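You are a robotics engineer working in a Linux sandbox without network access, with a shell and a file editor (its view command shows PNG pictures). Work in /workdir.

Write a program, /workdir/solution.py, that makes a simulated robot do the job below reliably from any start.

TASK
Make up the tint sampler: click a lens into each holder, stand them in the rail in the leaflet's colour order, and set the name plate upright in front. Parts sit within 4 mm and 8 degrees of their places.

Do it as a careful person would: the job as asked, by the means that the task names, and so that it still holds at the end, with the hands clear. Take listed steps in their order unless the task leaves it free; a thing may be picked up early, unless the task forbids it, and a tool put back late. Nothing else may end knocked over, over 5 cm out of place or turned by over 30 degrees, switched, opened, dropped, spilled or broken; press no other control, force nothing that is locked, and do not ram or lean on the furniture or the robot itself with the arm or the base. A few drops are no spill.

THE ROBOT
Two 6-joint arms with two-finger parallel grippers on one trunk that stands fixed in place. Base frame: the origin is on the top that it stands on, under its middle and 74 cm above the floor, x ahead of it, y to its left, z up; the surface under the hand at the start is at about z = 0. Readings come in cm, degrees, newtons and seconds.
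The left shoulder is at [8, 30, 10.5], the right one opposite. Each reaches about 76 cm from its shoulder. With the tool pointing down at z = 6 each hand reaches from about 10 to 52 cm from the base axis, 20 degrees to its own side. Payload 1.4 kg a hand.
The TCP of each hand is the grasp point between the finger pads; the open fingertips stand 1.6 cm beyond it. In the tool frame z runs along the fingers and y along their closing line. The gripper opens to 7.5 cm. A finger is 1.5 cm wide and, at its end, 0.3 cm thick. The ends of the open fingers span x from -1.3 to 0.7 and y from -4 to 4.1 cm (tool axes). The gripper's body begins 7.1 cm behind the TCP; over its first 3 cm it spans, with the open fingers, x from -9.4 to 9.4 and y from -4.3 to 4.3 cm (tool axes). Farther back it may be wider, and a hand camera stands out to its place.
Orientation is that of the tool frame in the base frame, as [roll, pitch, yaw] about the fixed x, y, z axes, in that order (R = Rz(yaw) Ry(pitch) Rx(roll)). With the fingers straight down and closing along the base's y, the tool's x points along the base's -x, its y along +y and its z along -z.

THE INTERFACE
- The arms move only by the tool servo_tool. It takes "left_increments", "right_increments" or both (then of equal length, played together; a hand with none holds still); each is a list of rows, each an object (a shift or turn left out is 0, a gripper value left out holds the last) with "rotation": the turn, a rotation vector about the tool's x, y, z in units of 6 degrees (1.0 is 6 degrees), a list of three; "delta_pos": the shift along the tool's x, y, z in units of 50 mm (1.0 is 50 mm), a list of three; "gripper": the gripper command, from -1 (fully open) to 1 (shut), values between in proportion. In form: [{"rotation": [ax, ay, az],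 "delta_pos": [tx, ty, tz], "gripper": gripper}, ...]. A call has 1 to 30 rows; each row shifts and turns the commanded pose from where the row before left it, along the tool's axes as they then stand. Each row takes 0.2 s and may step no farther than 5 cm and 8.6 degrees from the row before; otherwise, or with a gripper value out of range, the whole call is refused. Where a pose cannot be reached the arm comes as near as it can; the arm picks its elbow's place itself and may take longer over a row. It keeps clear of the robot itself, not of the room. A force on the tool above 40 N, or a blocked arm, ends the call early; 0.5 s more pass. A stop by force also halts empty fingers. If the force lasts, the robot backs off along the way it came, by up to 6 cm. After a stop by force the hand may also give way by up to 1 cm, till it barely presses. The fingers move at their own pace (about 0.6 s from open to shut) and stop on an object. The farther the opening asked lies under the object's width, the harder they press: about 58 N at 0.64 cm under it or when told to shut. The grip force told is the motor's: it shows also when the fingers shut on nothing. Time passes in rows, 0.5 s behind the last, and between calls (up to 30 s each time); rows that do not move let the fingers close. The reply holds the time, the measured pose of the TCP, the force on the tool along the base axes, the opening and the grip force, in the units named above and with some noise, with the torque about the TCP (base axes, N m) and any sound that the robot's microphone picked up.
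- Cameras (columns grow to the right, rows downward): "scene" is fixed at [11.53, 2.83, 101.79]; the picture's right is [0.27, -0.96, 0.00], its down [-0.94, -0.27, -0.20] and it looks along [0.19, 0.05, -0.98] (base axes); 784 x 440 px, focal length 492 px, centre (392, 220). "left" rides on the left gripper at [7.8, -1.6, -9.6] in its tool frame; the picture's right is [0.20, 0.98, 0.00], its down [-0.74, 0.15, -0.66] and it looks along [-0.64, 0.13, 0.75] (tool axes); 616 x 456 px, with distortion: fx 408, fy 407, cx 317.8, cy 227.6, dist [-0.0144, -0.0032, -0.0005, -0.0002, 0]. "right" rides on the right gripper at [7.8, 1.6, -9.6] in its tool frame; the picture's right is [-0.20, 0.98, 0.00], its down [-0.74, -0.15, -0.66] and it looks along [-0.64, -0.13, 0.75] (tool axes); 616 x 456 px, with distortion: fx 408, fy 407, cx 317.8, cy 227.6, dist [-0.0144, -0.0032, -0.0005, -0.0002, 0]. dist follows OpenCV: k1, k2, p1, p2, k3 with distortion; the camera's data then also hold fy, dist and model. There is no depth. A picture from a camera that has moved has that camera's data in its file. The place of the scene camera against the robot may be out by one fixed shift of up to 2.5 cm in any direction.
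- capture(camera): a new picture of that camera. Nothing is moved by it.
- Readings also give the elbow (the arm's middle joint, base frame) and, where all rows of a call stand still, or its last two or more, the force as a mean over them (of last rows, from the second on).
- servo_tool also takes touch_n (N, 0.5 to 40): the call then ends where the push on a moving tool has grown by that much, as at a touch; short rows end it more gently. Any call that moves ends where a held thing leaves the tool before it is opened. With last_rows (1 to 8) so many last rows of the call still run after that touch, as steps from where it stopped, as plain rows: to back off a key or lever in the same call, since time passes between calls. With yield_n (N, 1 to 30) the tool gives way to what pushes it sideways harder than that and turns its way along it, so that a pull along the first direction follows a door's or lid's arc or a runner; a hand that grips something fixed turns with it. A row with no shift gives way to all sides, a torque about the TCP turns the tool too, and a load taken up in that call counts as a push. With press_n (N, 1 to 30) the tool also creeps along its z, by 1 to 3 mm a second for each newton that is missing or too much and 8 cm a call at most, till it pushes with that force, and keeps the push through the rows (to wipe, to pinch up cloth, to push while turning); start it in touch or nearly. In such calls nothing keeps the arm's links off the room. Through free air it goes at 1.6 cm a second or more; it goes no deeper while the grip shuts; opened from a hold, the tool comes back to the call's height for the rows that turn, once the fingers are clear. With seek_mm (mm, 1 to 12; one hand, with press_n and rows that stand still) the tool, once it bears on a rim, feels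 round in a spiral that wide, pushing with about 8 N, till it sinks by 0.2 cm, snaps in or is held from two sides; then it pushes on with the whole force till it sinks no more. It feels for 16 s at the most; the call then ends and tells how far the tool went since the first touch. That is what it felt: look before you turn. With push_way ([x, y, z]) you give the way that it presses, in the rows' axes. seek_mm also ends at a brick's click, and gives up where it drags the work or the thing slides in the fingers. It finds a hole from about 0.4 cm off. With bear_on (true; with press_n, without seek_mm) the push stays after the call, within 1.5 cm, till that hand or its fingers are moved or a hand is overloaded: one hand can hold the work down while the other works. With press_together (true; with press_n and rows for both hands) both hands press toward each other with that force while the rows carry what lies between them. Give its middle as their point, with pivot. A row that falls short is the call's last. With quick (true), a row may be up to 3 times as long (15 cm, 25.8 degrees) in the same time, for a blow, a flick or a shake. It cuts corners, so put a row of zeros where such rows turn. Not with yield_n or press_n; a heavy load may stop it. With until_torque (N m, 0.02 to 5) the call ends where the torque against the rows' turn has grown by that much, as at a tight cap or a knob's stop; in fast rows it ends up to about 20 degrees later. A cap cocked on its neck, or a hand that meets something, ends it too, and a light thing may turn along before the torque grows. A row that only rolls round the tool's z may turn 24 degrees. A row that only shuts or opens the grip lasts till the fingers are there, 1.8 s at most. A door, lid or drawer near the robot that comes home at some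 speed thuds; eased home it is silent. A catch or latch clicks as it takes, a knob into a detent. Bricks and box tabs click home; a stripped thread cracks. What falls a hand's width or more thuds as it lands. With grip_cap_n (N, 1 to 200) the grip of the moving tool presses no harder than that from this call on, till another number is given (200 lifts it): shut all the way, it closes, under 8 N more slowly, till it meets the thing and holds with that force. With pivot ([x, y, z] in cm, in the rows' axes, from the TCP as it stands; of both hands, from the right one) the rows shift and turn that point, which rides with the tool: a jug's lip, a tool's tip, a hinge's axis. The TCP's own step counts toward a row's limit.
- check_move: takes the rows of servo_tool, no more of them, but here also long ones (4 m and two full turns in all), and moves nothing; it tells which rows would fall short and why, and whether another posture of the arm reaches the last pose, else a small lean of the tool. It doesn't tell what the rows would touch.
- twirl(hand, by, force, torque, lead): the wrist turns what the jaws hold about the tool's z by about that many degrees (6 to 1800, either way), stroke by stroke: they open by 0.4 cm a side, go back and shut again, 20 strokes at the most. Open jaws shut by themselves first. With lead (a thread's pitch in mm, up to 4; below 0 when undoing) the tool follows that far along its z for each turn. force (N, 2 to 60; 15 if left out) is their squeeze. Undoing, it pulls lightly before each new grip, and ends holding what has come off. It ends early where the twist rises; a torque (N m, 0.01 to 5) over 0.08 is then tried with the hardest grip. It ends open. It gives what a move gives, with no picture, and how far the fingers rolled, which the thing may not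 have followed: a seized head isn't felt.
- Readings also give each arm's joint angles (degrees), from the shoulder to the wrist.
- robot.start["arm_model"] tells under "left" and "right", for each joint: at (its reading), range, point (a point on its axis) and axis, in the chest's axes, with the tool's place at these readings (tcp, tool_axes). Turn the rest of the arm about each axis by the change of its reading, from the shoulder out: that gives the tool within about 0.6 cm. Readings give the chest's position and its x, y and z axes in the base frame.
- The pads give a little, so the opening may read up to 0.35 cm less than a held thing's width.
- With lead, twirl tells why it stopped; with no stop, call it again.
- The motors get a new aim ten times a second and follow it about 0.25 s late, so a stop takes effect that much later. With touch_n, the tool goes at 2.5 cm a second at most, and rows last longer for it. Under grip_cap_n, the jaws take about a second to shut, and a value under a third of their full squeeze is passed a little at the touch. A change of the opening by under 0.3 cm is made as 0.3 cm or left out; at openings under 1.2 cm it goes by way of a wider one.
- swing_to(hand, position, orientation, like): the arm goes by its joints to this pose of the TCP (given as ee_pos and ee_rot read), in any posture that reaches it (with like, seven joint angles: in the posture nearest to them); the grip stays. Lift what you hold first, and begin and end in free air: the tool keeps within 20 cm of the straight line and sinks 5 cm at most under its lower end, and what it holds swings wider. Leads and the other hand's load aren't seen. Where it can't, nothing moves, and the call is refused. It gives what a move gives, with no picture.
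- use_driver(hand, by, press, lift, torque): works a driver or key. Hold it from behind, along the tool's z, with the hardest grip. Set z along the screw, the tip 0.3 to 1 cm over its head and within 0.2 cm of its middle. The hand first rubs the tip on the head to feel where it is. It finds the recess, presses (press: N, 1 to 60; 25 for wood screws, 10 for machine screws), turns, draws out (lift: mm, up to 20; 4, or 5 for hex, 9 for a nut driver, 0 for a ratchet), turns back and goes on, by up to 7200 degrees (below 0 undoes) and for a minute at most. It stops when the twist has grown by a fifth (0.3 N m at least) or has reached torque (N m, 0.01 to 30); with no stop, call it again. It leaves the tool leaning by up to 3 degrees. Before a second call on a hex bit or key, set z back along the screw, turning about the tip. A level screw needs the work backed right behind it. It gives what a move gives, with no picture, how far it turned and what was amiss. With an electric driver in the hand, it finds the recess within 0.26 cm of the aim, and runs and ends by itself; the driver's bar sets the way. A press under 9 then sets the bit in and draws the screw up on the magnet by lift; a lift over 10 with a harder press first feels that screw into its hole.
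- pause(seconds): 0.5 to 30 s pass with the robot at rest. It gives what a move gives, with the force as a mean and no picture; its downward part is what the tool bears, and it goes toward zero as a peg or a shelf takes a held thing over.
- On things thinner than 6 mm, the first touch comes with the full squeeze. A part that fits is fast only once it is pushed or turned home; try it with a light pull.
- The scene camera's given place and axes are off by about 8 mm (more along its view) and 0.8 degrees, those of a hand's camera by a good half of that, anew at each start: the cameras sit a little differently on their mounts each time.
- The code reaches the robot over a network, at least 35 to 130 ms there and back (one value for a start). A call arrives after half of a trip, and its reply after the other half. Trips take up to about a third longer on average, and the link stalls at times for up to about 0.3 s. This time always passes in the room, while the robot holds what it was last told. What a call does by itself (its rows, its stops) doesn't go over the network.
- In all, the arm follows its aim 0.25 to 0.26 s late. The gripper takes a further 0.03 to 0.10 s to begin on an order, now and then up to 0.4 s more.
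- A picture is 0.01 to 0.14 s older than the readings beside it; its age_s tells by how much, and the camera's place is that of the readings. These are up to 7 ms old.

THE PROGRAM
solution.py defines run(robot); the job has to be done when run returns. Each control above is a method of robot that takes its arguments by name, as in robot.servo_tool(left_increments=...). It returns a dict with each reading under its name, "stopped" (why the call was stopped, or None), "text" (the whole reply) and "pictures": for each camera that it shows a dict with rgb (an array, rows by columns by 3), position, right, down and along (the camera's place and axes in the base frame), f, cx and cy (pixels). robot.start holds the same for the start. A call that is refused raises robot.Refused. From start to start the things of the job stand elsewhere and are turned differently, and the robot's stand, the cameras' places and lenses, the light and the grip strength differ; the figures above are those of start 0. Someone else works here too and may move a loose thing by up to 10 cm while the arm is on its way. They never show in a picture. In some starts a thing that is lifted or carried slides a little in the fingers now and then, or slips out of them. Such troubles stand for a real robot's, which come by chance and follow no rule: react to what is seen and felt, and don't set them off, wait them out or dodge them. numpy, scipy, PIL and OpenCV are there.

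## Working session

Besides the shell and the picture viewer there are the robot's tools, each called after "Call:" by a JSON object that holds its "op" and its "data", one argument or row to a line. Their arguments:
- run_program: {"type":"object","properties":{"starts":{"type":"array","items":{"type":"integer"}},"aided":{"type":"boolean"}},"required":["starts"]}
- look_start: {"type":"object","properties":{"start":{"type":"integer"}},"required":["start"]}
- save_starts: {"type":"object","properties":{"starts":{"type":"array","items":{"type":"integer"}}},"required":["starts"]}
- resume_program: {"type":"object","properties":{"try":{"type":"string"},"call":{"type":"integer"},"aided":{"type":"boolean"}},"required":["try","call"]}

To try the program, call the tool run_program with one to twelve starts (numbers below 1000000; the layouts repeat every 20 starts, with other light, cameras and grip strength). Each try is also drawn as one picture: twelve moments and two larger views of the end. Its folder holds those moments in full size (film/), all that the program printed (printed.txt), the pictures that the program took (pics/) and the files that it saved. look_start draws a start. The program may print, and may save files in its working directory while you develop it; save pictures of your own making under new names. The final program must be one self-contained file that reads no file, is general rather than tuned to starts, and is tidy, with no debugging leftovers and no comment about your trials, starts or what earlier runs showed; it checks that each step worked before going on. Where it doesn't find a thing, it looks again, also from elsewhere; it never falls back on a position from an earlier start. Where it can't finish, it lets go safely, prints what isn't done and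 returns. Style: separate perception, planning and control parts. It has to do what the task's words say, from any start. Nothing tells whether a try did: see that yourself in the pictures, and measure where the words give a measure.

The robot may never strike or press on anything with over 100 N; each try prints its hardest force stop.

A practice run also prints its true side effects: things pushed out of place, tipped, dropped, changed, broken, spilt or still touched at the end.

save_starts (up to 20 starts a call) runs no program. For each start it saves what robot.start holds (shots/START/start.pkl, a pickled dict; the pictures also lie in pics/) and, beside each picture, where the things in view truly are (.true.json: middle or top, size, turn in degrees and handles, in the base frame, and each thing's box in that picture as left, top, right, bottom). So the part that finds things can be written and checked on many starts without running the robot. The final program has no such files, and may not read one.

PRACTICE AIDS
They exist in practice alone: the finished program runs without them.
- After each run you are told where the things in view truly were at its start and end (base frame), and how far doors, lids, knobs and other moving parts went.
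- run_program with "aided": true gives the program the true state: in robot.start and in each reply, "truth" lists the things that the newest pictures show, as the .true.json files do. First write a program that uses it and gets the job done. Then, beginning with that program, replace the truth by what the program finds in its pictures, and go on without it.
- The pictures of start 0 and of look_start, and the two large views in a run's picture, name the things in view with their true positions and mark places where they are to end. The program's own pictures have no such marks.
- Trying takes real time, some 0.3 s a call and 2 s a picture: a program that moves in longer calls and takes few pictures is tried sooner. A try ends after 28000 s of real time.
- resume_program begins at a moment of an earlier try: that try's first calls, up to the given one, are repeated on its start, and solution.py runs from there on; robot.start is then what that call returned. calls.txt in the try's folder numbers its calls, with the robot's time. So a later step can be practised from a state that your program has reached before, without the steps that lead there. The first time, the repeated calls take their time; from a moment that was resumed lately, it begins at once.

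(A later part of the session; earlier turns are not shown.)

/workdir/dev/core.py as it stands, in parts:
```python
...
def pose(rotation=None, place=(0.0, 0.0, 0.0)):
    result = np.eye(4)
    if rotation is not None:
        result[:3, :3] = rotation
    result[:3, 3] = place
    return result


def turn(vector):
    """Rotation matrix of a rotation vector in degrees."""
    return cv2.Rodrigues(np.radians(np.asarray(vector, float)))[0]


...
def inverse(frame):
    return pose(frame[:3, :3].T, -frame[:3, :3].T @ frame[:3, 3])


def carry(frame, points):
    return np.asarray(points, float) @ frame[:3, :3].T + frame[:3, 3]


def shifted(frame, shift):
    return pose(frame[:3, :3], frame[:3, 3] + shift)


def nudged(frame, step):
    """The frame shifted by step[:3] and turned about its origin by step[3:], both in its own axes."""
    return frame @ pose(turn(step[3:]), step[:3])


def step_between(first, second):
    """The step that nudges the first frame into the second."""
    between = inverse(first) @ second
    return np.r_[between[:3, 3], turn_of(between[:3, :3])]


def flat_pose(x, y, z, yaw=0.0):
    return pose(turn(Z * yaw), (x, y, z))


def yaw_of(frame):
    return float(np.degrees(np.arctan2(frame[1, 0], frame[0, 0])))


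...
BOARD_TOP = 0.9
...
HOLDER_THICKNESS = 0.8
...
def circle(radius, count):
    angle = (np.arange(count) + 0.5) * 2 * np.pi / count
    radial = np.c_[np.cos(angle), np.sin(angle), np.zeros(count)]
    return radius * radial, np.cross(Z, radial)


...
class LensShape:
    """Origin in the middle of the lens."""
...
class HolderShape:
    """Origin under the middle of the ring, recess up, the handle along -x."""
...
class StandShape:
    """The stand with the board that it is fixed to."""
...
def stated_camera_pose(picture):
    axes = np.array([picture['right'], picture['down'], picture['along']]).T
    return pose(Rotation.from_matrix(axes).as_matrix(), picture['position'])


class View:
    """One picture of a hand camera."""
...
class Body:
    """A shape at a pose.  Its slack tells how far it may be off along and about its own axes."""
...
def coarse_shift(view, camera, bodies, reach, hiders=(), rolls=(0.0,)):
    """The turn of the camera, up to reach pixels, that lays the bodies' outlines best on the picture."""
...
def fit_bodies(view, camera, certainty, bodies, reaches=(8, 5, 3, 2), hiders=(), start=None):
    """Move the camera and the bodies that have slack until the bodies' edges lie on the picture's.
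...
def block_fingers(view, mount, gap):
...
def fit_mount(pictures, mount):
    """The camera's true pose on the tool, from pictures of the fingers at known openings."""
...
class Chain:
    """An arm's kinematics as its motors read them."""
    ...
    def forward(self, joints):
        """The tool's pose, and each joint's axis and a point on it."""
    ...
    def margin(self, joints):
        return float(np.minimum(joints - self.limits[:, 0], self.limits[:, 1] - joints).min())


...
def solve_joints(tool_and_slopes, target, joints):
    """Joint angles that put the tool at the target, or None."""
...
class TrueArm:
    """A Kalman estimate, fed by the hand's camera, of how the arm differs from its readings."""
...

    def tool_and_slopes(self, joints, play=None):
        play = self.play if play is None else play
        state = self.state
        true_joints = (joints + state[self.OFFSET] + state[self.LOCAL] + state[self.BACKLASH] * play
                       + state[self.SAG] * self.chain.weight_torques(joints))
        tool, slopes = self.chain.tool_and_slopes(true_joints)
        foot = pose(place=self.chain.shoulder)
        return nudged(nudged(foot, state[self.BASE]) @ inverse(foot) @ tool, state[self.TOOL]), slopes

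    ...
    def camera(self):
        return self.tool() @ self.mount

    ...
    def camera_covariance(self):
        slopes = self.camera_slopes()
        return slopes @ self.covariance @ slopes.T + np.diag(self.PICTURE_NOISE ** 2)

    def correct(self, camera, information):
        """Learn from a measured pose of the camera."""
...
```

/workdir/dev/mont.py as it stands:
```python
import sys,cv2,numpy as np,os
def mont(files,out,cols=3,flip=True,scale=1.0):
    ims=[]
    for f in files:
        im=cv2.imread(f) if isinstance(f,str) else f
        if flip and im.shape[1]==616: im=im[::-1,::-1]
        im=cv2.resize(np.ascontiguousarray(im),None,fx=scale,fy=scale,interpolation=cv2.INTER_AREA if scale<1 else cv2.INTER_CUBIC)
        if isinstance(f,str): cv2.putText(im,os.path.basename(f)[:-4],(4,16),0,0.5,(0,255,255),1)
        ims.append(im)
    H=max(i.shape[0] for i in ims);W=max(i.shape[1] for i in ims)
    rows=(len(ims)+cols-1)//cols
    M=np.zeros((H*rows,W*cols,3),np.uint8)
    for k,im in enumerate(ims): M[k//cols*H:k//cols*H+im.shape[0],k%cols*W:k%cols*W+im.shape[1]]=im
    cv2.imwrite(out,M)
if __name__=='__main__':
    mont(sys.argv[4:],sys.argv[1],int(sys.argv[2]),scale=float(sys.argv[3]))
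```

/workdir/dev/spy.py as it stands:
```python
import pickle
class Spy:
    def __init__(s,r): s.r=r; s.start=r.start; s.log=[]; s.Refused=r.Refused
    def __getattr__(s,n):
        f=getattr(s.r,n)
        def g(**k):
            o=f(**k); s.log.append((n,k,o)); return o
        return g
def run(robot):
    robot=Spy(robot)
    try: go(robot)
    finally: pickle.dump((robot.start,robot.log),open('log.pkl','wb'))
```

```bash
cd /workdir/dev && python3 - <<'EOF'
s=open('p5_model.py').read()
s=s.replace('''    def tool_and_slopes(self, joints, play=None):
        play = self.play if play is None else play
        state = self.state
        true_joints = (joints + state[self.OFFSET] + state[self.LOCAL] + state[self.BACKLASH] * play
''','''    def motor_angles(self, joints):
        """The motors' angles for these joint angles, once the gears' play is taken up."""
        way = np.clip((joints - self.joints) / 0.02 + self.play, -1, 1)
        return joints - self.state[self.BACKLASH] * (way - self.play)

    def tool_and_slopes(self, joints):
        state = self.state
        true_joints = (joints + state[self.OFFSET] + state[self.LOCAL] + state[self.BACKLASH] * self.play
''')
open('p5_model.py','w').write(s)
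EOF
cat > p7_control.py <<'EOF'


# ======================================================================================
# Control: moving an arm
# ======================================================================================

WIDEST_GAP = 7.5
ROWS_A_CALL = 30
FINE = (0.05, 0.05, 0.05, 0.7, 0.7, 0.7)
FAIR = (0.12, 0.12, 0.12, 1.2, 1.2, 1.2)


class Trouble(Exception):
    """A step could not be done."""


def read_pose(reply, side):
    return pose(Rotation.from_euler('xyz', reply[side + '_ee_rot'], degrees=True).as_matrix(), reply[side + '_ee_pos'])


def rows_between(first, second, longest=4.8, widest=8.2):
    """Rows of the servo tool that lead from one commanded pose to another."""
    step = step_between(first, second)
    count = int(max(1, np.ceil(np.linalg.norm(step[:3]) / longest), np.ceil(np.linalg.norm(step[3:]) / widest)))
    return [{'delta_pos': (turn(step[3:] * i / count).T @ step[:3] / count / 5).tolist(),
             'rotation': (step[3:] / count / 6).tolist()} for i in range(count)]


class Friction:
    """How far each joint trails its command: by a bias, and by a width that goes with its way."""

    SCATTER = 0.13

    def __init__(self):
        self.values = np.c_[np.zeros(6), (0.45, 1.1, 1.05, 0.7, 0.62, 0.6)]
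        self.covariance = np.tile(np.diag([0.2, 0.12]) ** 2, (6, 1, 1))

    def lead(self, way):
        return self.values[:, 0] + self.values[:, 1] * way

    def doubt(self, degrees):
        self.covariance += np.diag([degrees, degrees / 2]) ** 2

    def learn(self, way, lead):
        self.doubt(0.06)
        for j in np.flatnonzero(way):
            slope = np.array([1.0, way[j]])
            spread = self.covariance[j] @ slope
            gain = spread / (slope @ spread + self.SCATTER ** 2)
            self.values[j] += gain * np.clip(lead[j] - slope @ self.values[j], -0.6, 0.6)
            self.covariance[j] -= np.outer(gain, spread)


class Arm:
    """One arm.  Its targets are true poses of the tool."""

    def __init__(self, robot, side):
        self.robot, self.side = robot, side
        self.chain = Chain(robot.start, side)
        self.command = read_pose(robot.start, side)
        self.true = TrueArm(self.chain, inverse(self.command) @ stated_camera_pose(robot.start['pictures'][side]))
        self.friction = Friction()
        self.aim = self.chain.home
        self.heard = ''
        self.note(robot.start)

    def note(self, reply):
        coarse = np.array(reply[self.side + '_joint angles'])[self.chain.moving]
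        fine = solve_joints(self.chain.tool_and_slopes, read_pose(reply, self.side), coarse)
        self.true.follow(coarse if fine is None else fine)
        self.gap = reply[self.side + '_finger_gap']
        self.force = np.array(reply.get(self.side + '_mean force', reply[self.side + '_force']))
        self.heard += ' '.join(line for line in reply['text'].splitlines() if 'click' in line or 'thud' in line)

    def tool(self):
        return self.true.tool()

    def send(self, aims, rest=0, gap=None, **options):
        """Command joint angles, a row each, then rest for some rows.  False if the arm was stopped."""
        rows = []
        for aim in aims:
            command = self.chain.forward(aim)[0]
            rows += rows_between(self.command, command)
            self.command, self.aim = command, aim
        rows += [{} for _ in range(rest)]
        if gap is not None:
            rows[0]['gripper'] = float(np.clip(1 - 2 * gap / WIDEST_GAP, -1, 1))
        for first in range(0, len(rows), ROWS_A_CALL):
            reply = self.robot.servo_tool(**{self.side + '_increments': rows[first:first + ROWS_A_CALL]}, **options)
            self.note(reply)
            if reply['stopped'] or 'out of reach' in reply['text']:
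                self.aim, self.command = self.true.joints, read_pose(reply, self.side)
                self.friction.doubt(0.7)
                return False
        return True

    def holding_still(self):
        """The command under which friction holds each joint best where it is."""
        return self.true.joints + self.friction.lead(0)

    def set_gap(self, gap, **options):
        self.send([self.holding_still()], 0)
        return self.send([], 2, gap, **options)

    def follow(self, path, rest=2, gap=None):
        """Go through true poses, a row each, leading every joint by its friction."""
        joints, aims = self.true.joints, []
        for waypoint in path:
            following = solve_joints(self.true.tool_and_slopes, waypoint, joints)
            if following is None or self.chain.margin(following) < 1.0:
                raise Trouble(f'the {self.side} arm cannot reach {waypoint[:3, 3].round(1)}')
            lead = self.friction.lead(np.clip((following - joints) / 0.03, -1, 1))
            if not aims:
                aims.append(joints + lead)
            aims.append(self.true.motor_angles(following) + lead)
            joints = following
        return self.send(aims, rest, gap)

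    def slide(self, target, pace=0.8, rest=2, gap=None):
        """Go straight to the target, by so many cm a row."""
        start = self.tool()
        step = step_between(start, target)
        count = int(max(1, np.ceil(np.linalg.norm(step[:3]) / pace), np.ceil(np.linalg.norm(step[3:]) / pace / 2.5)))
        return self.follow([nudged(start, step * (i + 1) / count) for i in range(count)], rest, gap)

    def settle(self, target, tolerance=FINE, tries=8):
        """Nudge single joints till the tool is within the tolerance, given along and about its axes."""
        tolerance = np.array(tolerance)
        for attempt in range(tries + 1):
            tool, slopes = self.true.tool_and_slopes(self.true.joints)
            error = step_between(tool, target) / tolerance
            if np.abs(error).max() <= 1 or attempt == tries:
                return np.abs(error).max()
            change = best_nudge(slopes / tolerance[:, None], error)
            way = np.sign(change)
            goal = self.true.motor_angles(self.true.joints + change)
            if self.send([goal + self.friction.lead(way)], 2):
                self.friction.learn(way, self.aim - self.true.joints)

    def view(self):
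        view = View(self.robot.capture(camera=self.side)['pictures'][self.side])
        block_fingers(view, self.true.mount, self.gap)
        return view


def best_nudge(slopes, error):
    """The turn of some joints that should leave the least error, given that each one slips a little."""
    best = (np.inf, None)
    for chosen in itertools.product((False, True), repeat=6):
        if any(chosen):
            used = slopes[:, chosen]
            change = np.zeros(6)
            change[list(chosen)] = np.linalg.lstsq(used, error, rcond=None)[0]
            cost = np.sum((error - slopes @ change) ** 2) + Friction.SCATTER ** 2 * np.sum(used ** 2)
            best = min(best, (cost, change), key=lambda option: option[0])
    return best[1]
EOF
cat > x0.py <<'EOF'
np.set_printoptions(precision=2,suppress=True,linewidth=200)
DOWN=np.diag([-1.,1,-1])
def tool_at(p,yaw=0,pitch=0): return pose(turn(Z*yaw)@turn(-Y*pitch)@DOWN,p)
HY=[25.1,17,8.3,0,-8.3,-17,-25.1]; HA=[3,-4,2,0,-3,4,-2]
def world(cx,c,off=2.715):
    B=[Body(StandShape(),flat_pose(cx+7.5,c,0))]
    hs=HolderShape(False); ls=LensShape()
    for y,a in zip(HY,HA): B.append(Body(hs,flat_pose(cx-7.3,c+y,BOARD_TOP,a)@flat_pose(off,0,0),(.1,.1,0,0,0,1)))
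    for x,y in [(10,34.5),(10,27),(2.5,27),(2.5,34.5),(10,-27),(2.5,-27),(2.5,-34.5)]: B.append(Body(ls,flat_pose(cx+x,c+y,2.3),(.1,.1,0,0,0,0)))
    return B
def look(arm,B,hiders=(),say=True):
    v=arm.view(); C=arm.true.camera(); cov=arm.true.camera_covariance()
    rough=np.sqrt(cov[3,3]+cov[4,4])>1
    st=nudged(C,coarse_shift(v,C,B,60,rolls=(-4,-2,0,2,4))) if rough else None
    C2,info=fit_bodies(v,C,np.linalg.inv(9*cov),B,(14,12,9,6,4,3,2) if rough else (8,5,3,2),hiders,st)
    sup=sum(b.seen*b.support for b in B)/max(1,sum(b.seen for b in B))
    if say: print('look',round(sup,2),step_between(arm.tool(),C2@inverse(arm.true.mount)))
    if sup>0.55: arm.true.correct(C2,info)
    fit_bodies(v,arm.true.camera(),None,B,(2,),hiders)
    return v
def calib(arm,robot):
    pics=[(robot.capture(camera=arm.side)['pictures'][arm.side],arm.gap)]
    arm.set_gap(0); pics.append((robot.capture(camera=arm.side)['pictures'][arm.side],arm.gap))
    arm.set_gap(7.5); pics.append((robot.capture(camera=arm.side)['pictures'][arm.side],arm.gap))
    M=fit_mount(pics,arm.true.mount); print('mount',step_between(arm.true.mount,M)); arm.true.mount=M
def truth(robot,name,near=None):
    for n,k,r in robot.log[::-1]:
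        if 'truth' in r:
            T=r['truth']; T=T['things'] if isinstance(T,dict) else T
            T=[t for t in T if name in t['name']]
            if near is not None: T=sorted(T,key=lambda t:np.linalg.norm(np.array(t['centre'])-near))[:1]
            return [(t['centre'],t['yaw'],t['tilt']) for t in T]
EOF
cat > e3.py <<'EOF'
def go(robot):
    a=Arm(robot,'right'); B=world(36,7)
    a.slide(tool_at((26,-20,13)),2.5); calib(a,robot); look(a,B)
    for p,y in (((24,-8,12),15),((34,-22,10),0),((30,-12,8),-20)):
        a.slide(tool_at(p,y),2.5); look(a,B)
    def st(T,tol=FINE):
        n=len(robot.log); e0=step_between(a.tool(),T); e=a.settle(T,tol); print('settle from',e0,'calls',len(robot.log)-n,'left',round(e,2))
    for name,lens,holder,cap,depth in (('green',B[13],B[7],15,0.0),('orange',B[12],B[6],200,0.1),('purple',B[14],B[5],8,0.2)):
        print('=====',name)
        L=lens.frame[:3,3]; tip=1.6
        a.slide(tool_at(L+Z*5,10),2,gap=6.0); look(a,B); L=lens.frame[:3,3]; print('lens',L,truth(robot,name))
        T=tool_at(L+Z*(tip-0.2+depth),10); a.slide(T,0.5); st(T); look(a,B); L=lens.frame[:3,3]; T=tool_at(L+Z*(tip-0.2+depth),10); st(T)
        a.set_gap(0,grip_cap_n=cap); a.send([],3); print('gap',a.gap,robot.log[-1][2]['right_grasp_force'],step_between(T,a.tool()))
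        a.view(); print(truth(robot,name))
        a.slide(shifted(T,Z*2),0.5); v=a.view(); B.remove(lens)
        held=Body(lens.shape,inverse(T)@lens.frame,(.2,.2,.2,5,5,0)); fit_bodies(v,a.true.mount,None,[held],(8,5,3,2))
        print('held',held.frame[:3,3],held.frame[:3,2],round(held.support,2),'world',(a.tool()@held.frame)[:3,3],truth(robot,name),a.gap)
        def over(h):
            Lp=carry(holder.frame,(0,0,HOLDER_THICKNESS+0.2+h)); R=tool_at((0,0,0),10); return shifted(R,Lp-R[:3,:3]@held.frame[:3,3])
        if name!='green': a.slide(tool_at((35,-20,T[2,3]+2),10),2)
        a.slide(over(2.5),2); look(a,B,[Body(lens.shape,a.tool()@held.frame)]); print('holder',carry(holder.frame,(-2.715,0,0.4)),yaw_of(holder.frame),truth(robot,'holder',holder.frame[:3,3]))
        a.slide(over(0.05),0.4); st(over(0.05)); a.view(); print('lens',(a.tool()@held.frame)[:3,3],truth(robot,name),'ring',holder.frame[:3,3],a.force)
        a.set_gap(5.2); a.view(); print('released',truth(robot,name))
        a.slide(over(2.0),0.5); a.view(); a.set_gap(0,grip_cap_n=200)
        P=tool_at(carry(holder.frame,(0,0,1.3+tip)),10); a.slide(P,0.5); st(P,FAIR)
        a.slide(shifted(P,-Z*0.4),0.2)
        for i in range(12):
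            a.send([],0) ; r=robot.servo_tool(right_increments=[{'delta_pos':[0,0,0.1]},{},{}]); a.command=nudged(a.command,(0,0,0.5,0,0,0)); a.note(r)
            print('press',i,a.tool()[:3,3],a.force,a.heard,r['stopped'])
            if a.force[2]>30 or a.heard: break
        a.heard=''; a.view(); print('pressed',truth(robot,name))
        a.slide(shifted(P,Z*3),0.5); a.view(); print('after',truth(robot,name),truth(robot,'holder',holder.frame[:3,3])); B.remove(holder)
        a.slide(tool_at((35,-20,8),10),2)
EOF
cat > mk.sh <<'EOF'
#!/bin/bash
# builds core.py from the parts; with arguments also ../solution.py = core + those files
cd /workdir/dev; cat p[0-9]*_*.py > core.py
if [ -n "$1" ]; then cat core.py "$@" > ../solution.py; fi
EOF
./mk.sh spy.py x0.py e3.py && python3 -c "import ast;ast.parse(open('../solution.py').read())"
```

```text
(no output)
```

Call:
{"op": "run_program", "data": {
  "starts": [0],
  "aided": true
}}

```text
start 0: the program ran to its end; ended at 217 s after 175 calls; force stops 0; side effects: none; picture: runs/009_start0/film.png
truly, at the start (base frame, cm): black lens holder middle [28.7, 32.1, 1.3], turned -87.0 degrees; black lens holder middle [28.7, 24.0, 1.3], turned -94.0 degrees; black lens holder middle [28.7, 15.3, 1.3], turned -88.0 degrees; black lens holder middle [28.7, 7.0, 1.3], turned -90.0 degrees; black lens holder middle [28.7, -1.3, 1.3], turned -93.0 degrees; black lens holder middle [28.7, -10.0, 1.3], turned -86.0 degrees; black lens holder middle [28.7, -18.1, 1.3], turned -92.0 degrees; cream name plate middle [28.5, -27.5, 2.6], turned 0.0 degrees; yellow lens middle [46.0, 41.5, 2.3], turned -90.0 degrees; orange lens middle [46.0, -20.0, 2.3], turned -90.0 degrees; pink lens middle [38.5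, 34.0, 2.3], turned -90.0 degrees; purple lens middle [38.5, -27.5, 2.3], turned -90.0 degrees; blue lens middle [46.0, 34.0, 2.3], turned -90.0 degrees; green lens middle [38.5, -20.0, 2.3], turned -90.0 degrees; grey lens middle [38.5, 41.5, 2.3], turned -90.0 degrees; oak sample stand middle [43.5, 7.0, 3.5], turned -90.0 degrees
truly, at the end (base frame, cm): black lens holder middle [28.7, 32.1, 1.3], turned -87.0 degrees; black lens holder middle [28.7, 24.0, 1.3], turned -94.0 degrees; black lens holder middle [28.7, 15.3, 1.3], turned -88.0 degrees; black lens holder middle [28.7, 7.0, 1.3], turned -90.0 degrees; black lens holder middle [28.7, -1.3, 1.3], turned -93.0 degrees; black lens holder middle [28.7, -9.9, 1.3], turned -86.0 degrees; black lens holder middle [28.7, -18.1, 1.3], turned -92.0 degrees; cream name plate middle [28.5, -27.5, 2.6], turned 0.0 degrees; yellow lens middle [46.0, 41.5, 2.3], turned -90.0 degrees; orange lens middle [31.4, -9.7, 1.6], turned -90.0 degrees; pink lens middle [38.5, 34.0, 2.3], turned -90.0 degrees; purple lens middle [38.4, -27.3, 2.3], turned -89.0 degrees; blue lens middle [46.0, 34.0, 2.3], turned -90.0 degrees; green lens middle [34.7, -19.4, 1.6], turned -81.0 degrees; grey lens middle [38.5, 41.5, 2.3], turned -90.0 degrees; oak sample stand middle [43.5, 7.0, 3.5], turned -90.0 degrees
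.79  0.9 ] [-1.74 -0.94 -0.4 ]
released [([31.4, -9.8, 1.7], -90.0, 0)]
settle from [-0.12  0.02  0.1  -0.01 -0.05 -0.05] calls 0 left 0.96
press 0 [31.35 -9.82  3.38] [0.31 0.44 5.05]  None
press 1 [31.35 -9.83  3.34] [1.33 0.36 8.5 ]  None
press 2 [31.35 -9.82  3.32] [ 1.48  0.34 12.67]  None
press 3 [31.35 -9.82  3.28] [ 1.73  0.31 15.04]  None
press 4 [31.37 -9.81  3.14] [ 2.    0.28 18.16]  None
press 5 [31.34 -9.81  3.07] [ 1.71 -0.15 20.32]  None
press 6 [31.34 -9.8   3.01] [ 1.55 -0.52 23.27]  None
press 7 [31.27 -9.81  2.93] [ 1.43 -0.9  25.05]  None
press 8 [31.19 -9.84  2.84] [ 1.38 -1.57 26.6 ]  None
press 9 [31.14 -9.81  2.79] [ 0.92 -1.41 28.96]  None
press 10 [31.09 -9.82  2.63] [ 1.17 -1.83 30.98]  None
pressed [([31.4, -9.7, 1.6], -90.0, 0)]
after [([31.4, -9.7, 1.6], -90.0, 0)] [([28.7, -9.9, 1.3], -86.0, 0)]
===== purple
look 0.97 [-0.01  0.12  0.05  0.16 -0.04  0.12]
lens [ 38.49 -27.48   2.3 ] [([38.5, -27.5, 2.3], -90.0, 0)]
settle from [-0.18  0.01  0.11  0.08 -0.3  -0.05] calls 8 left 2.02
look 0.97 [-0.   -0.01  0.02  0.13  0.06  0.08]
settle from [ 0.09  0.08  0.05 -0.04  0.39 -0.3 ] calls 4 left 0.93
gap 4.07 6.8 [-0.05 -0.02 -0.02 -0.18 -0.34  0.25]
[([38.5, -27.5, 2.3], -91.0, 0)]
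held [-0.    0.04  1.6 ] [ 0. -0. -1.] 0.05 world [ 38.45 -27.41   3.85] [([38.4, -27.3, 2.3], -89.0, 0)] 2.74
look 0.8 [-0.09 -0.02 -0.04 -0.08 -0.02 -0.16]
holder [28.67 -1.24  1.3 ] -3.0908037578289083 [([28.7, -1.3, 1.3], -93.0, 0)]
settle from [ 0.04  0.02  0.2   0.04 -0.24  0.25] calls 2 left 0.84
lens [31.35 -1.43  1.97] [([38.4, -27.3, 2.3], -89.0, 0)] ring [31.38 -1.39  0.9 ] [ 0.13 -0.43 -0.43]
released [([38.4, -27.3, 2.3], -89.0, 0)]
settle from [-0.03 -0.01  0.17 -0.15 -0.27 -0.36] calls 1 left 0.75
press 0 [31.5  -1.31  3.03] [-0.11 -0.04  1.01]  None
press 1 [31.53 -1.28  2.53] [0.43 0.   1.45]  None
press 2 [31.49 -1.3   2.39] [1.49 0.6  6.55]  None
press 3 [31.5  -1.3   2.36] [2.32 1.49 9.68]  None
press 4 [31.49 -1.28  2.32] [ 1.89  0.9  11.3 ]  None
press 5 [31.47 -1.27  2.28] [ 2.15  1.02 13.77]  None
press 6 [31.45 -1.29  2.2 ] [ 2.67  0.63 16.1 ]  None
press 7 [31.44 -1.29  2.17] [ 2.43  0.13 17.75]  None
press 8 [31.44 -1.3   2.12] [ 2.36 -0.09 20.15]  None
press 9 [31.43 -1.3   2.1 ] [ 2.19 -0.95 21.65]  None
press 10 [31.44 -1.28  2.05] [ 2.26 -1.24 22.95]  None
press 11 [31.39 -1.27  1.99] [ 1.77 -1.7  25.5 ]  None
pressed [([38.4, -27.3, 2.3], -89.0, 0)]
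after [([38.4, -27.3, 2.3], -89.0, 0)] [([28.7, -1.3, 1.3], -93.0, 0)]
```

```bash
cd /workdir && head -62 runs/009_start0/printed.txt; ls runs/009_start0/pics/*.png | wc -l; python3 dev/mont.py dev/m1.png 4 0.7 $(ls runs/009_start0/pics/*_right.png | sed -n 8,27p)
```

```text
mount [-0.06 -0.13  0.36 -0.14  0.13 -0.35]
look 0.97 [-0.06 -0.39  0.09  1.44  1.93 -0.36]
look 0.93 [ 0.12 -0.33 -0.01  0.36 -0.04 -0.37]
look 0.98 [-0.03 -0.08 -0.02 -0.01 -0.12  0.08]
look 0.95 [-0.18  0.1  -0.08  0.17  0.18  0.04]
===== green
look 1.0 [-0.12  0.01 -0.05 -0.12  0.1  -0.21]
lens [ 38.46 -20.     2.3 ] [([38.5, -20.0, 2.3], -90.0, 0)]
settle from [-0.2   0.   -0.1  -0.02 -0.39  0.06] calls 6 left 0.75
look 1.0 [ 0.02 -0.05  0.05  0.08  0.15 -0.02]
settle from [-0.07  0.02 -0.08 -0.05 -0.01  0.1 ] calls 1 left 0.85
gap 4.07 8.8 [-0.05  0.    0.03  0.04 -0.14 -0.06]
[([38.5, -20.0, 2.3], -90.0, 1)]
held [ 0.04 -0.02  1.35] [-0.    0.02 -1.  ] 1.0 world [ 38.55 -20.01   4.2 ] [([38.6, -20.0, 4.2], -90.0, 1)] 4.07
look 0.97 [-0.   -0.07  0.07  0.02  0.15 -0.06]
holder [ 28.67 -18.08   1.3 ] -2.1525442612905348 [([28.7, -18.1, 1.3], -92.0, 0)]
settle from [-0.15  0.01 -0.12 -0.07 -0.35  0.15] calls 1 left 0.69
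lens [ 31.41 -18.14   1.97] [([34.6, -19.3, 1.6], -85.0, 16)] ring [ 31.38 -18.18   0.9 ] [ 1.62  0.18 -0.27]
released [([34.7, -19.4, 1.6], -81.0, 15)]
settle from [-0.24  0.04 -0.12 -0.06 -0.32  0.06] calls 1 left 0.95
press 0 [ 31.17 -18.26   2.69] [-0.24  0.63  1.08]  None
press 1 [ 31.15 -18.27   2.35] [0.07 0.45 4.65]  None
press 2 [ 31.15 -18.27   2.32] [0.68 0.27 8.99]  None
press 3 [ 31.16 -18.26   2.3 ] [ 1.32  0.59 12.6 ]  None
press 4 [ 31.16 -18.26   2.27] [ 1.25  0.57 16.18]  None
press 5 [ 31.18 -18.26   2.22] [ 0.89  0.56 18.92]  None
press 6 [ 31.18 -18.26   2.18] [ 0.74  0.17 22.21]  None
press 7 [ 31.12 -18.28   2.1 ] [ 0.29 -0.38 25.38]  None
press 8 [ 30.99 -18.35   1.97] [ 0.33 -0.06 27.66]  None
press 9 [ 30.98 -18.34   1.89] [-0.24 -0.27 30.77]  None
pressed [([34.7, -19.4, 1.6], -81.0, 15)]
after [([34.7, -19.4, 1.6], -81.0, 15)] [([28.7, -18.1, 1.3], -92.0, 0)]
===== orange
look 0.88 [-0.11  0.01 -0.04  0.08  0.4   0.01]
lens [ 45.98 -19.99   2.3 ] [([46.0, -20.0, 2.3], -90.0, 0)]
settle from [-0.26 -0.02 -0.65 -0.02 -0.84  0.14] calls 8 left 2.52
look 0.97 [ 0.03 -0.06  0.02  0.07  0.1  -0.07]
settle from [-0.03  0.03 -0.15 -0.27 -0.32  0.08] calls 8 left 2.06
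gap 3.99 57.9 [-0.12 -0.01 -0.06  0.26 -0.07  0.13]
[([46.0, -20.0, 2.4], -90.0, 2)]
held [ 0.11 -0.02  1.5 ] [-0.    0.02 -1.  ] 1.0 world [ 45.89 -19.99   4.58] [([45.9, -20.0, 4.5], -90.0, 1)] 3.99
look 0.85 [-0.06  0.   -0.01 -0.06 -0.13 -0.19]
holder [28.66 -9.98  1.3 ] 3.883142061619808 [([28.7, -10.0, 1.3], -86.0, 0)]
settle from [-0.07  0.    0.03 -0.02 -0.24  0.06] calls 4 left 0.46
lens [31.35 -9.78  1.93] [([31.5, -9.8, 2.0], -90.0, 1)] ring [31.37 -9.79  0.9 ] [-1.74 -0.94 -0.4 ]
released [([31.4, -9.8, 1.7], -90.0, 0)]
settle from [-0.12  0.02  0.1  -0.01 -0.05 -0.05] calls 0 left 0.96
press 0 [31.35 -9.82  3.38] [0.31 0.44 5.05]  None
press 1 [31.35 -9.83  3.34] [1.33 0.36 8.5 ]  None
press 2 [31.35 -9.82  3.32] [ 1.48  0.34 12.67]  None
press 3 [31.35 -9.82  3.28] [ 1.73  0.31 15.04]  None
press 4 [31.37 -9.81  3.14] [ 2.    0.28 18.16]  None
press 5 [31.34 -9.81  3.07] [ 1.71 -0.15 20.32]  None
press 6 [31.34 -9.8   3.01] [ 1.55 -0.52 23.27]  None
press 7 [31.27 -9.81  2.93] [ 1.43 -0.9  25.05]  None
press 8 [31.19 -9.84  2.84] [ 1.38 -1.57 26.6 ]  None
press 9 [31.14 -9.81  2.79] [ 0.92 -1.41 28.96]  None
press 10 [31.09 -9.82  2.63] [ 1.17 -1.83 30.98]  None
pressed [([31.4, -9.7, 1.6], -90.0, 0)]
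after [([31.4, -9.7, 1.6], -90.0, 0)] [([28.7, -9.9, 1.3], -86.0, 0)]
===== purple
look 0.97 [-0.01  0.12  0.05  0.16 -0.04  0.12]
40
```

View /workdir/dev/m1.png

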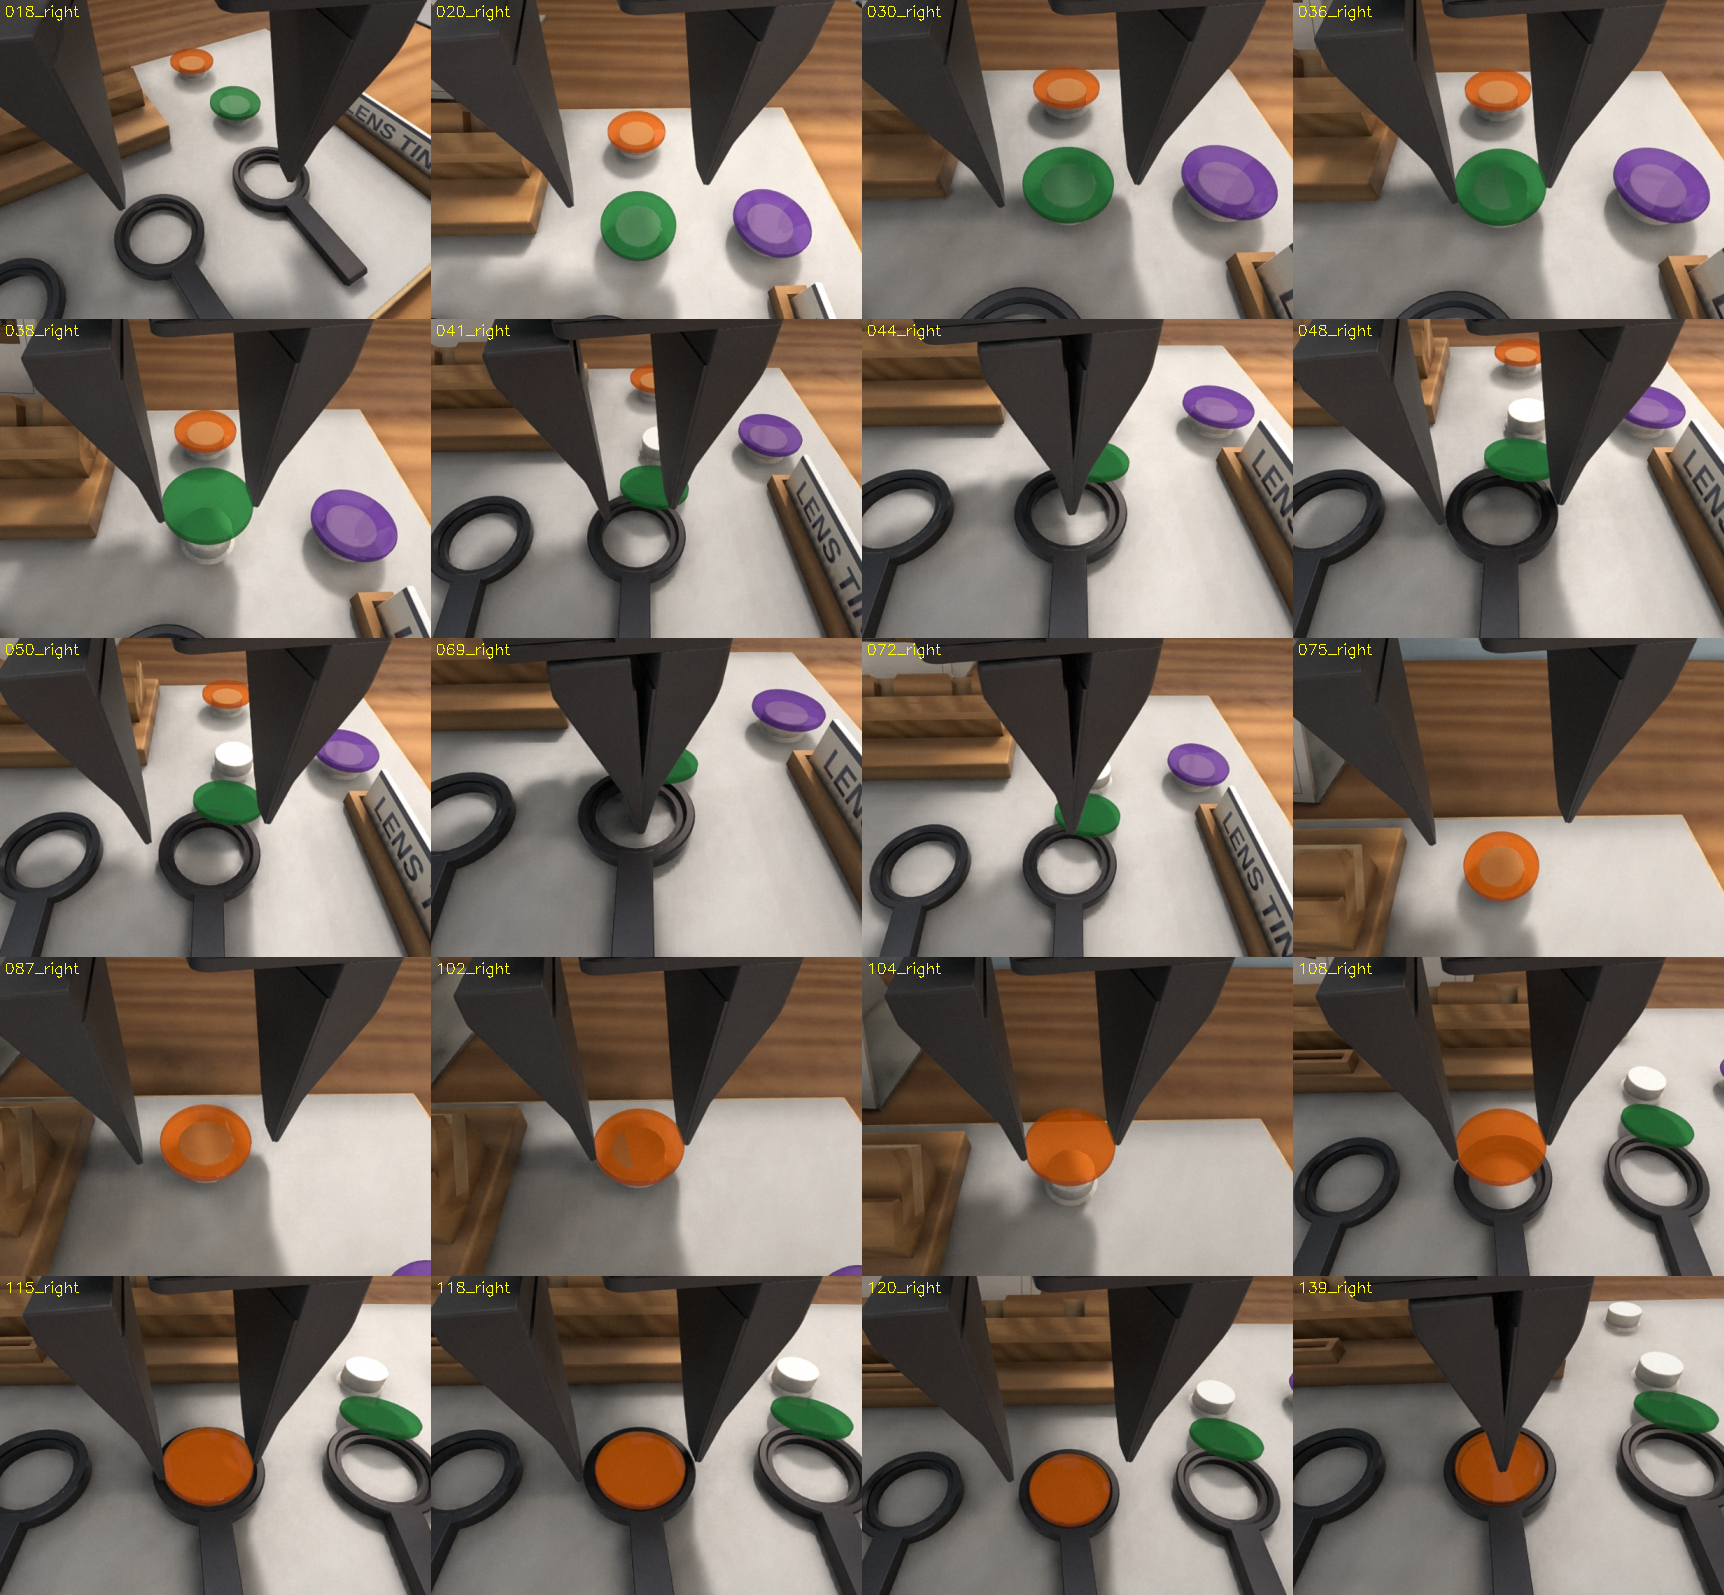

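```bash
cd /workdir && python3 - <<'EOF'
import pickle
st,log=pickle.load(open('runs/009_start0/log.pkl','rb'))
for i,(n,k,r) in enumerate(log):
    extra={a:b for a,b in r.items() if not a.startswith(('left_','right_','text','chest','pictures','clock','truth','right joints')) and b is not None}
    if extra or 33<i<44 or 126<i<139: print(i+1,n,r.get('clock'),r.get('right_finger_gap'),r.get('right_grasp_force'),r.get('right_ee_pos'),r.get('right_force'),extra)
print(log[133][2]['text'])
print([t for t in log[138][2]['truth'] if 'orange' in t['name']])
EOF
```

```text
2 capture None None None None None {'taken': ''}
5 capture None None None None None {'taken': ''}
8 capture None None None None None {'taken': ''}
9 capture None None None None None {'taken': ''}
11 capture None None None None None {'taken': ''}
13 capture None None None None None {'taken': ''}
15 capture None None None None None {'taken': ''}
17 capture None None None None None {'taken': ''}
25 capture None None None None None {'taken': ''}
30 capture None None None None None {'taken': ''}
32 capture None None None None None {'taken': ''}
33 servo_tool 40.3 2.74 0.1 [31.29, -17.58, 5.94] [2.7, 0.3, -0.1] {'stopped': 'stopped in row 7 (right hand): the held thing left the tool; the commanded pose is now the measured one', 'stopped in row 7 (right hand)': 'the held thing left the tool; the commanded pose is now the measured one'}
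34 capture None None None None None {'taken': ''}
35 servo_tool 43.3 0.0 44.3 [31.2, -17.54, 3.29] [0.3, -0.9, 1.8] {}
36 servo_tool 44.5 0.0 44.1 [31.39, -17.47, 3.47] [2.0, 0.0, 0.3] {}
37 capture None None None None None {'taken': ''}
38 servo_tool 45.5 0.0 44.4 [31.37, -17.46, 3.44] [1.0, -0.2, -0.1] {}
39 servo_tool 46.9 5.24 0.1 [31.36, -17.46, 3.44] [0.4, 0.3, 0.0] {}
40 capture None None None None None {'taken': ''}
41 servo_tool 49.0 5.24 0.1 [31.45, -17.65, 5.42] [-0.6, -0.2, -0.9] {}
42 capture None None None None None {'taken': ''}
43 servo_tool 49.9 5.24 0.0 [31.48, -17.58, 5.39] [0.8, -0.2, -0.3] {}
44 servo_tool 51.1 0.0 43.5 [31.46, -17.57, 5.39] [0.1, -0.5, -0.1] {}
58 capture None None None None None {'taken': ''}
60 capture None None None None None {'taken': ''}
63 capture None None None None None {'taken': ''}
73 capture None None None None None {'taken': ''}
85 capture None None None None None {'taken': ''}
87 capture None None None None None {'taken': ''}
90 capture None None None None None {'taken': ''}
96 capture None None None None None {'taken': ''}
99 capture None None None None None {'taken': ''}
101 capture None None None None None {'taken': ''}
110 servo_tool 133.8 0.0 40.9 [31.22, -8.95, 3.31] [2.0, -0.3, 18.0] {'heard': 'snap'}
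117 capture None None None None None {'taken': ''}
119 capture None None None None None {'taken': ''}
122 capture None None None None None {'taken': ''}
128 servo_tool 158.0 6.0 0.1 [38.63, -27.46, 4.04] [0.3, 1.0, 0.6] {}
129 servo_tool 159.2 6.0 0.1 [38.28, -27.48, 3.76] [1.9, -0.3, 1.4] {}
130 servo_tool 160.4 6.0 0.0 [38.62, -27.47, 4.03] [-2.2, -0.8, -1.2] {}
131 servo_tool 161.6 6.0 0.0 [38.62, -27.46, 4.02] [1.3, -0.2, 0.6] {}
132 capture None None None None None {'taken': ''}
133 servo_tool 163.1 6.0 0.0 [38.4, -27.33, 4.03] [-0.5, -0.4, -1.5] {}
134 servo_tool 164.3 6.0 0.1 [38.66, -27.35, 4.01] [0.7, 0.2, -1.5] {}
135 servo_tool 165.4 6.0 0.0 [38.63, -27.36, 4.0] [1.7, 0.0, 0.5] {}
136 servo_tool 166.6 6.0 0.0 [38.57, -27.36, 3.99] [1.0, 0.5, 0.0] {}
137 servo_tool 167.4 6.0 0.1 [38.58, -27.33, 3.98] [-0.6, -0.9, -1.1] {}
138 servo_tool 170.3 4.07 7.6 [38.59, -27.37, 3.99] [-0.3, -0.2, 0.2] {}
139 servo_tool 171.5 4.07 6.8 [38.59, -27.37, 3.99] [-0.4, 0.5, 0.1] {}
140 capture None None None None None {'taken': ''}
141 servo_tool 173.2 2.74 0.0 [38.45, -27.35, 5.55] [0.6, -0.7, -2.4] {'stopped': 'stopped in row 4 (right hand): the held thing left the tool; the commanded pose is now the measured one', 'stopped in row 4 (right hand)': 'the held thing left the tool; the commanded pose is now the measured one'}
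142 capture None None None None None {'taken': ''}
145 capture None None None None None {'taken': ''}
149 capture None None None None None {'taken': ''}
152 capture None None None None None {'taken': ''}
154 capture None None None None None {'taken': ''}
172 capture None None None None None {'taken': ''}
174 capture None None None None None {'taken': ''}
clock: 164.3
left_ee_pos: [39.7, 29.36, 11.63]
left_ee_rot: [-179.2, -0.3, -179.8]
left_force: [0.3, 0.3, -0.2]
left_mean force: [-0.35, 0.05, 0.32]
left_moment: [0.03, 0.0, 0.02]
left_finger_gap: 7.49
left_grasp_force: 0.1
left_joint angles: [0.6, 24.7, 0.0, 76.5, 79.1, 89.2, 0.7]
left_elbow: [19.02, 29.9, 34.51]
right_ee_pos: [38.66, -27.35, 4.01]
right_ee_rot: [179.6, 3.0, -170.7]
right_force: [0.7, 0.2, -1.5]
right_mean force: [0.45, 0.06, -0.22]
right_moment: [-0.03, 0.02, 0.04]
right_finger_gap: 6.0
right_grasp_force: 0.1
right_joint angles: [4.9, 21.4, 0.0, 98.1, 57.5, 89.3, -4.4]
right_elbow: [17.61, -28.99, 35.12]
right joints allow a turn about the tool's z of: [130.0, -120.0]
chest position: [-0.0, -0.02, 10.49]
chest axes: [[1.0, 0.0, 0.0], [0.0, 1.0, 0.0], [0.0, 0.0, 1.0]]
[{'name': 'orange lens', 'centre': [31.4, -9.7, 1.6], 'size': [4.2, 4.2, 0.4], 'yaw': -90.0, 'tilt': 0, 'foot_top_z': [1.4, 1.8]}]
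```

```bash
cd /workdir/dev
cat > e4.py <<'EOF'
def go(robot):
    rng=np.random.default_rng(1); out=[]
    for side,p in (('right',(38,-24,7)),('left',(30,12,7))):
        a=Arm(robot,side); a.slide(tool_at(p),2.5); W=np.array([0.45,1.1,1.05,0.7,0.62,0.6])
        for i in range(150):
            mode=i%3; q=a.true.joints.copy(); way=rng.choice([-1,1],6)*(rng.random(6)<(1 if i%2 else 0.4))
            if mode==0: amp=W+rng.uniform(-0.2,0.8,6); a.send([q+way*amp],2); a.send([a.true.joints],0)
            if mode==1: amp=W*1.1+rng.uniform(0,1.5,6); a.send([q+way*amp,q],0)
            if mode==2: amp=W+rng.uniform(-0.1,1.0,6); a.send([q+way*amp,q+way*amp,q],0)
            out.append((side,mode,way,amp,a.true.joints-q))
    pickle.dump(out,open('out.pkl','wb'))
EOF
./mk.sh spy.py x0.py e4.py
```

```text
(no output)
```

Call:
{"op": "run_program", "data": {
  "starts": [0]
}}

```text
start 0: the program ran to its end; ended at 426 s after 402 calls; force stops 0; side effects: tint board is still touched; tint holder3 is still touched; picture: runs/010_start0/film.png
truly, at the start (base frame, cm): black lens holder middle [28.7, 32.1, 1.3], turned -87.0 degrees; black lens holder middle [28.7, 24.0, 1.3], turned -94.0 degrees; black lens holder middle [28.7, 15.3, 1.3], turned -88.0 degrees; black lens holder middle [28.7, 7.0, 1.3], turned -90.0 degrees; black lens holder middle [28.7, -1.3, 1.3], turned -93.0 degrees; black lens holder middle [28.7, -10.0, 1.3], turned -86.0 degrees; black lens holder middle [28.7, -18.1, 1.3], turned -92.0 degrees; cream name plate middle [28.5, -27.5, 2.6], turned 0.0 degrees; yellow lens middle [46.0, 41.5, 2.3], turned -90.0 degrees; orange lens middle [46.0, -20.0, 2.3], turned -90.0 degrees; pink lens middle [38.5, 34.0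, 2.3], turned -90.0 degrees; purple lens middle [38.5, -27.5, 2.3], turned -90.0 degrees; blue lens middle [46.0, 34.0, 2.3], turned -90.0 degrees; green lens middle [38.5, -20.0, 2.3], turned -90.0 degrees; grey lens middle [38.5, 41.5, 2.3], turned -90.0 degrees; oak sample stand middle [43.5, 7.0, 3.5], turned -90.0 degrees
truly, at the end (base frame, cm): black lens holder middle [28.7, 32.1, 1.3], turned -87.0 degrees; black lens holder middle [28.7, 24.0, 1.3], turned -94.0 degrees; black lens holder middle [28.7, -1.3, 1.3], turned -93.0 degrees; black lens holder middle [28.7, -10.0, 1.3], turned -86.0 degrees; black lens holder middle [28.7, -18.1, 1.3], turned -92.0 degrees; cream name plate middle [28.5, -27.5, 2.6], turned 0.0 degrees; yellow lens middle [46.0, 41.5, 2.3], turned -90.0 degrees; orange lens middle [46.0, -20.0, 2.3], turned -90.0 degrees; pink lens middle [38.5, 34.0, 2.3], turned -90.0 degrees; purple lens middle [38.7, -27.6, 2.3], turned -98.0 degrees; blue lens middle [46.0, 34.0, 2.3], turned -90.0 degrees; green lens middle [39.3, -21.9, 1.9], turned -138.0 degrees; grey lens middle [38.5, 41.5, 2.3], turned -90.0 degrees; lens sample board middle [36.0, 7.0, 1.1], turned -90.0 degrees; oak sample stand middle [43.5, 7.0, 3.5], turned -90.0 degrees; tint sampler leaflet middle [63.6, 13.8, 13.3], turned -95.0 degrees
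```

```bash
cd /workdir/dev && cat > a4.py <<'EOF'
import pickle,numpy as np,cv2,sys
out=pickle.load(open(sys.argv[1]+'/out.pkl','rb')); st,log=pickle.load(open(sys.argv[1]+'/log.pkl','rb'))
print([r['right_ee_pos'][2] for n,k,r in log[:200:15]],[r['left_ee_pos'][2] for n,k,r in log[200::15]])
im=np.full((1200,1500,3),255,np.uint8)
N={'right':int(sys.argv[2]),'left':int(sys.argv[3])}
for side in N:
  for s,mode,way,amp,d in [o for o in out if o[0]==side][:N[side]]:
    for j in range(6):
        x0,y0=10+500*mode,170+200*j
        cv2.line(im,(x0,y0),(x0+480,y0),(0,0,0))
        for g in (0.5,1): cv2.line(im,(x0,y0-int(150*g)),(x0+480,y0-int(150*g)),(220,220,220))
        for g in (1,2): cv2.line(im,(x0+160*g,y0),(x0+160*g,y0-160),(220,220,220))
        col={('right',1):(0,0,255),('right',-1):(255,0,0),('left',1):(0,160,255),('left',-1):(0,160,0)}.get((s,way[j]),(128,128,128))
        cv2.circle(im,(int(x0+160*(amp[j] if way[j] else 0.1*amp[j])),int(y0-150*d[j]*(way[j] or 1))),3,col,-1)
cv2.imwrite('z.png',im)
EOF
python3 a4.py ../runs/010_start0 150 150
```

```text
[6.85, 4.96, 3.48, 2.53, 2.55, 2.49, 2.67, 2.73, 2.59, 2.56, 2.68, 2.49, 2.91, 2.6] [11.64, 6.64, 5.61, 5.57, 5.03, 4.44, 4.02, 3.57, 2.99, 3.67, 3.07, 4.02, 3.42, 3.61]
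```

```bash
cd /workdir/dev && python3 a4.py ../runs/010_start0 24 75
```

```text
[6.85, 4.96, 3.48, 2.53, 2.55, 2.49, 2.67, 2.73, 2.59, 2.56, 2.68, 2.49, 2.91, 2.6] [11.64, 6.64, 5.61, 5.57, 5.03, 4.44, 4.02, 3.57, 2.99, 3.67, 3.07, 4.02, 3.42, 3.61]
```

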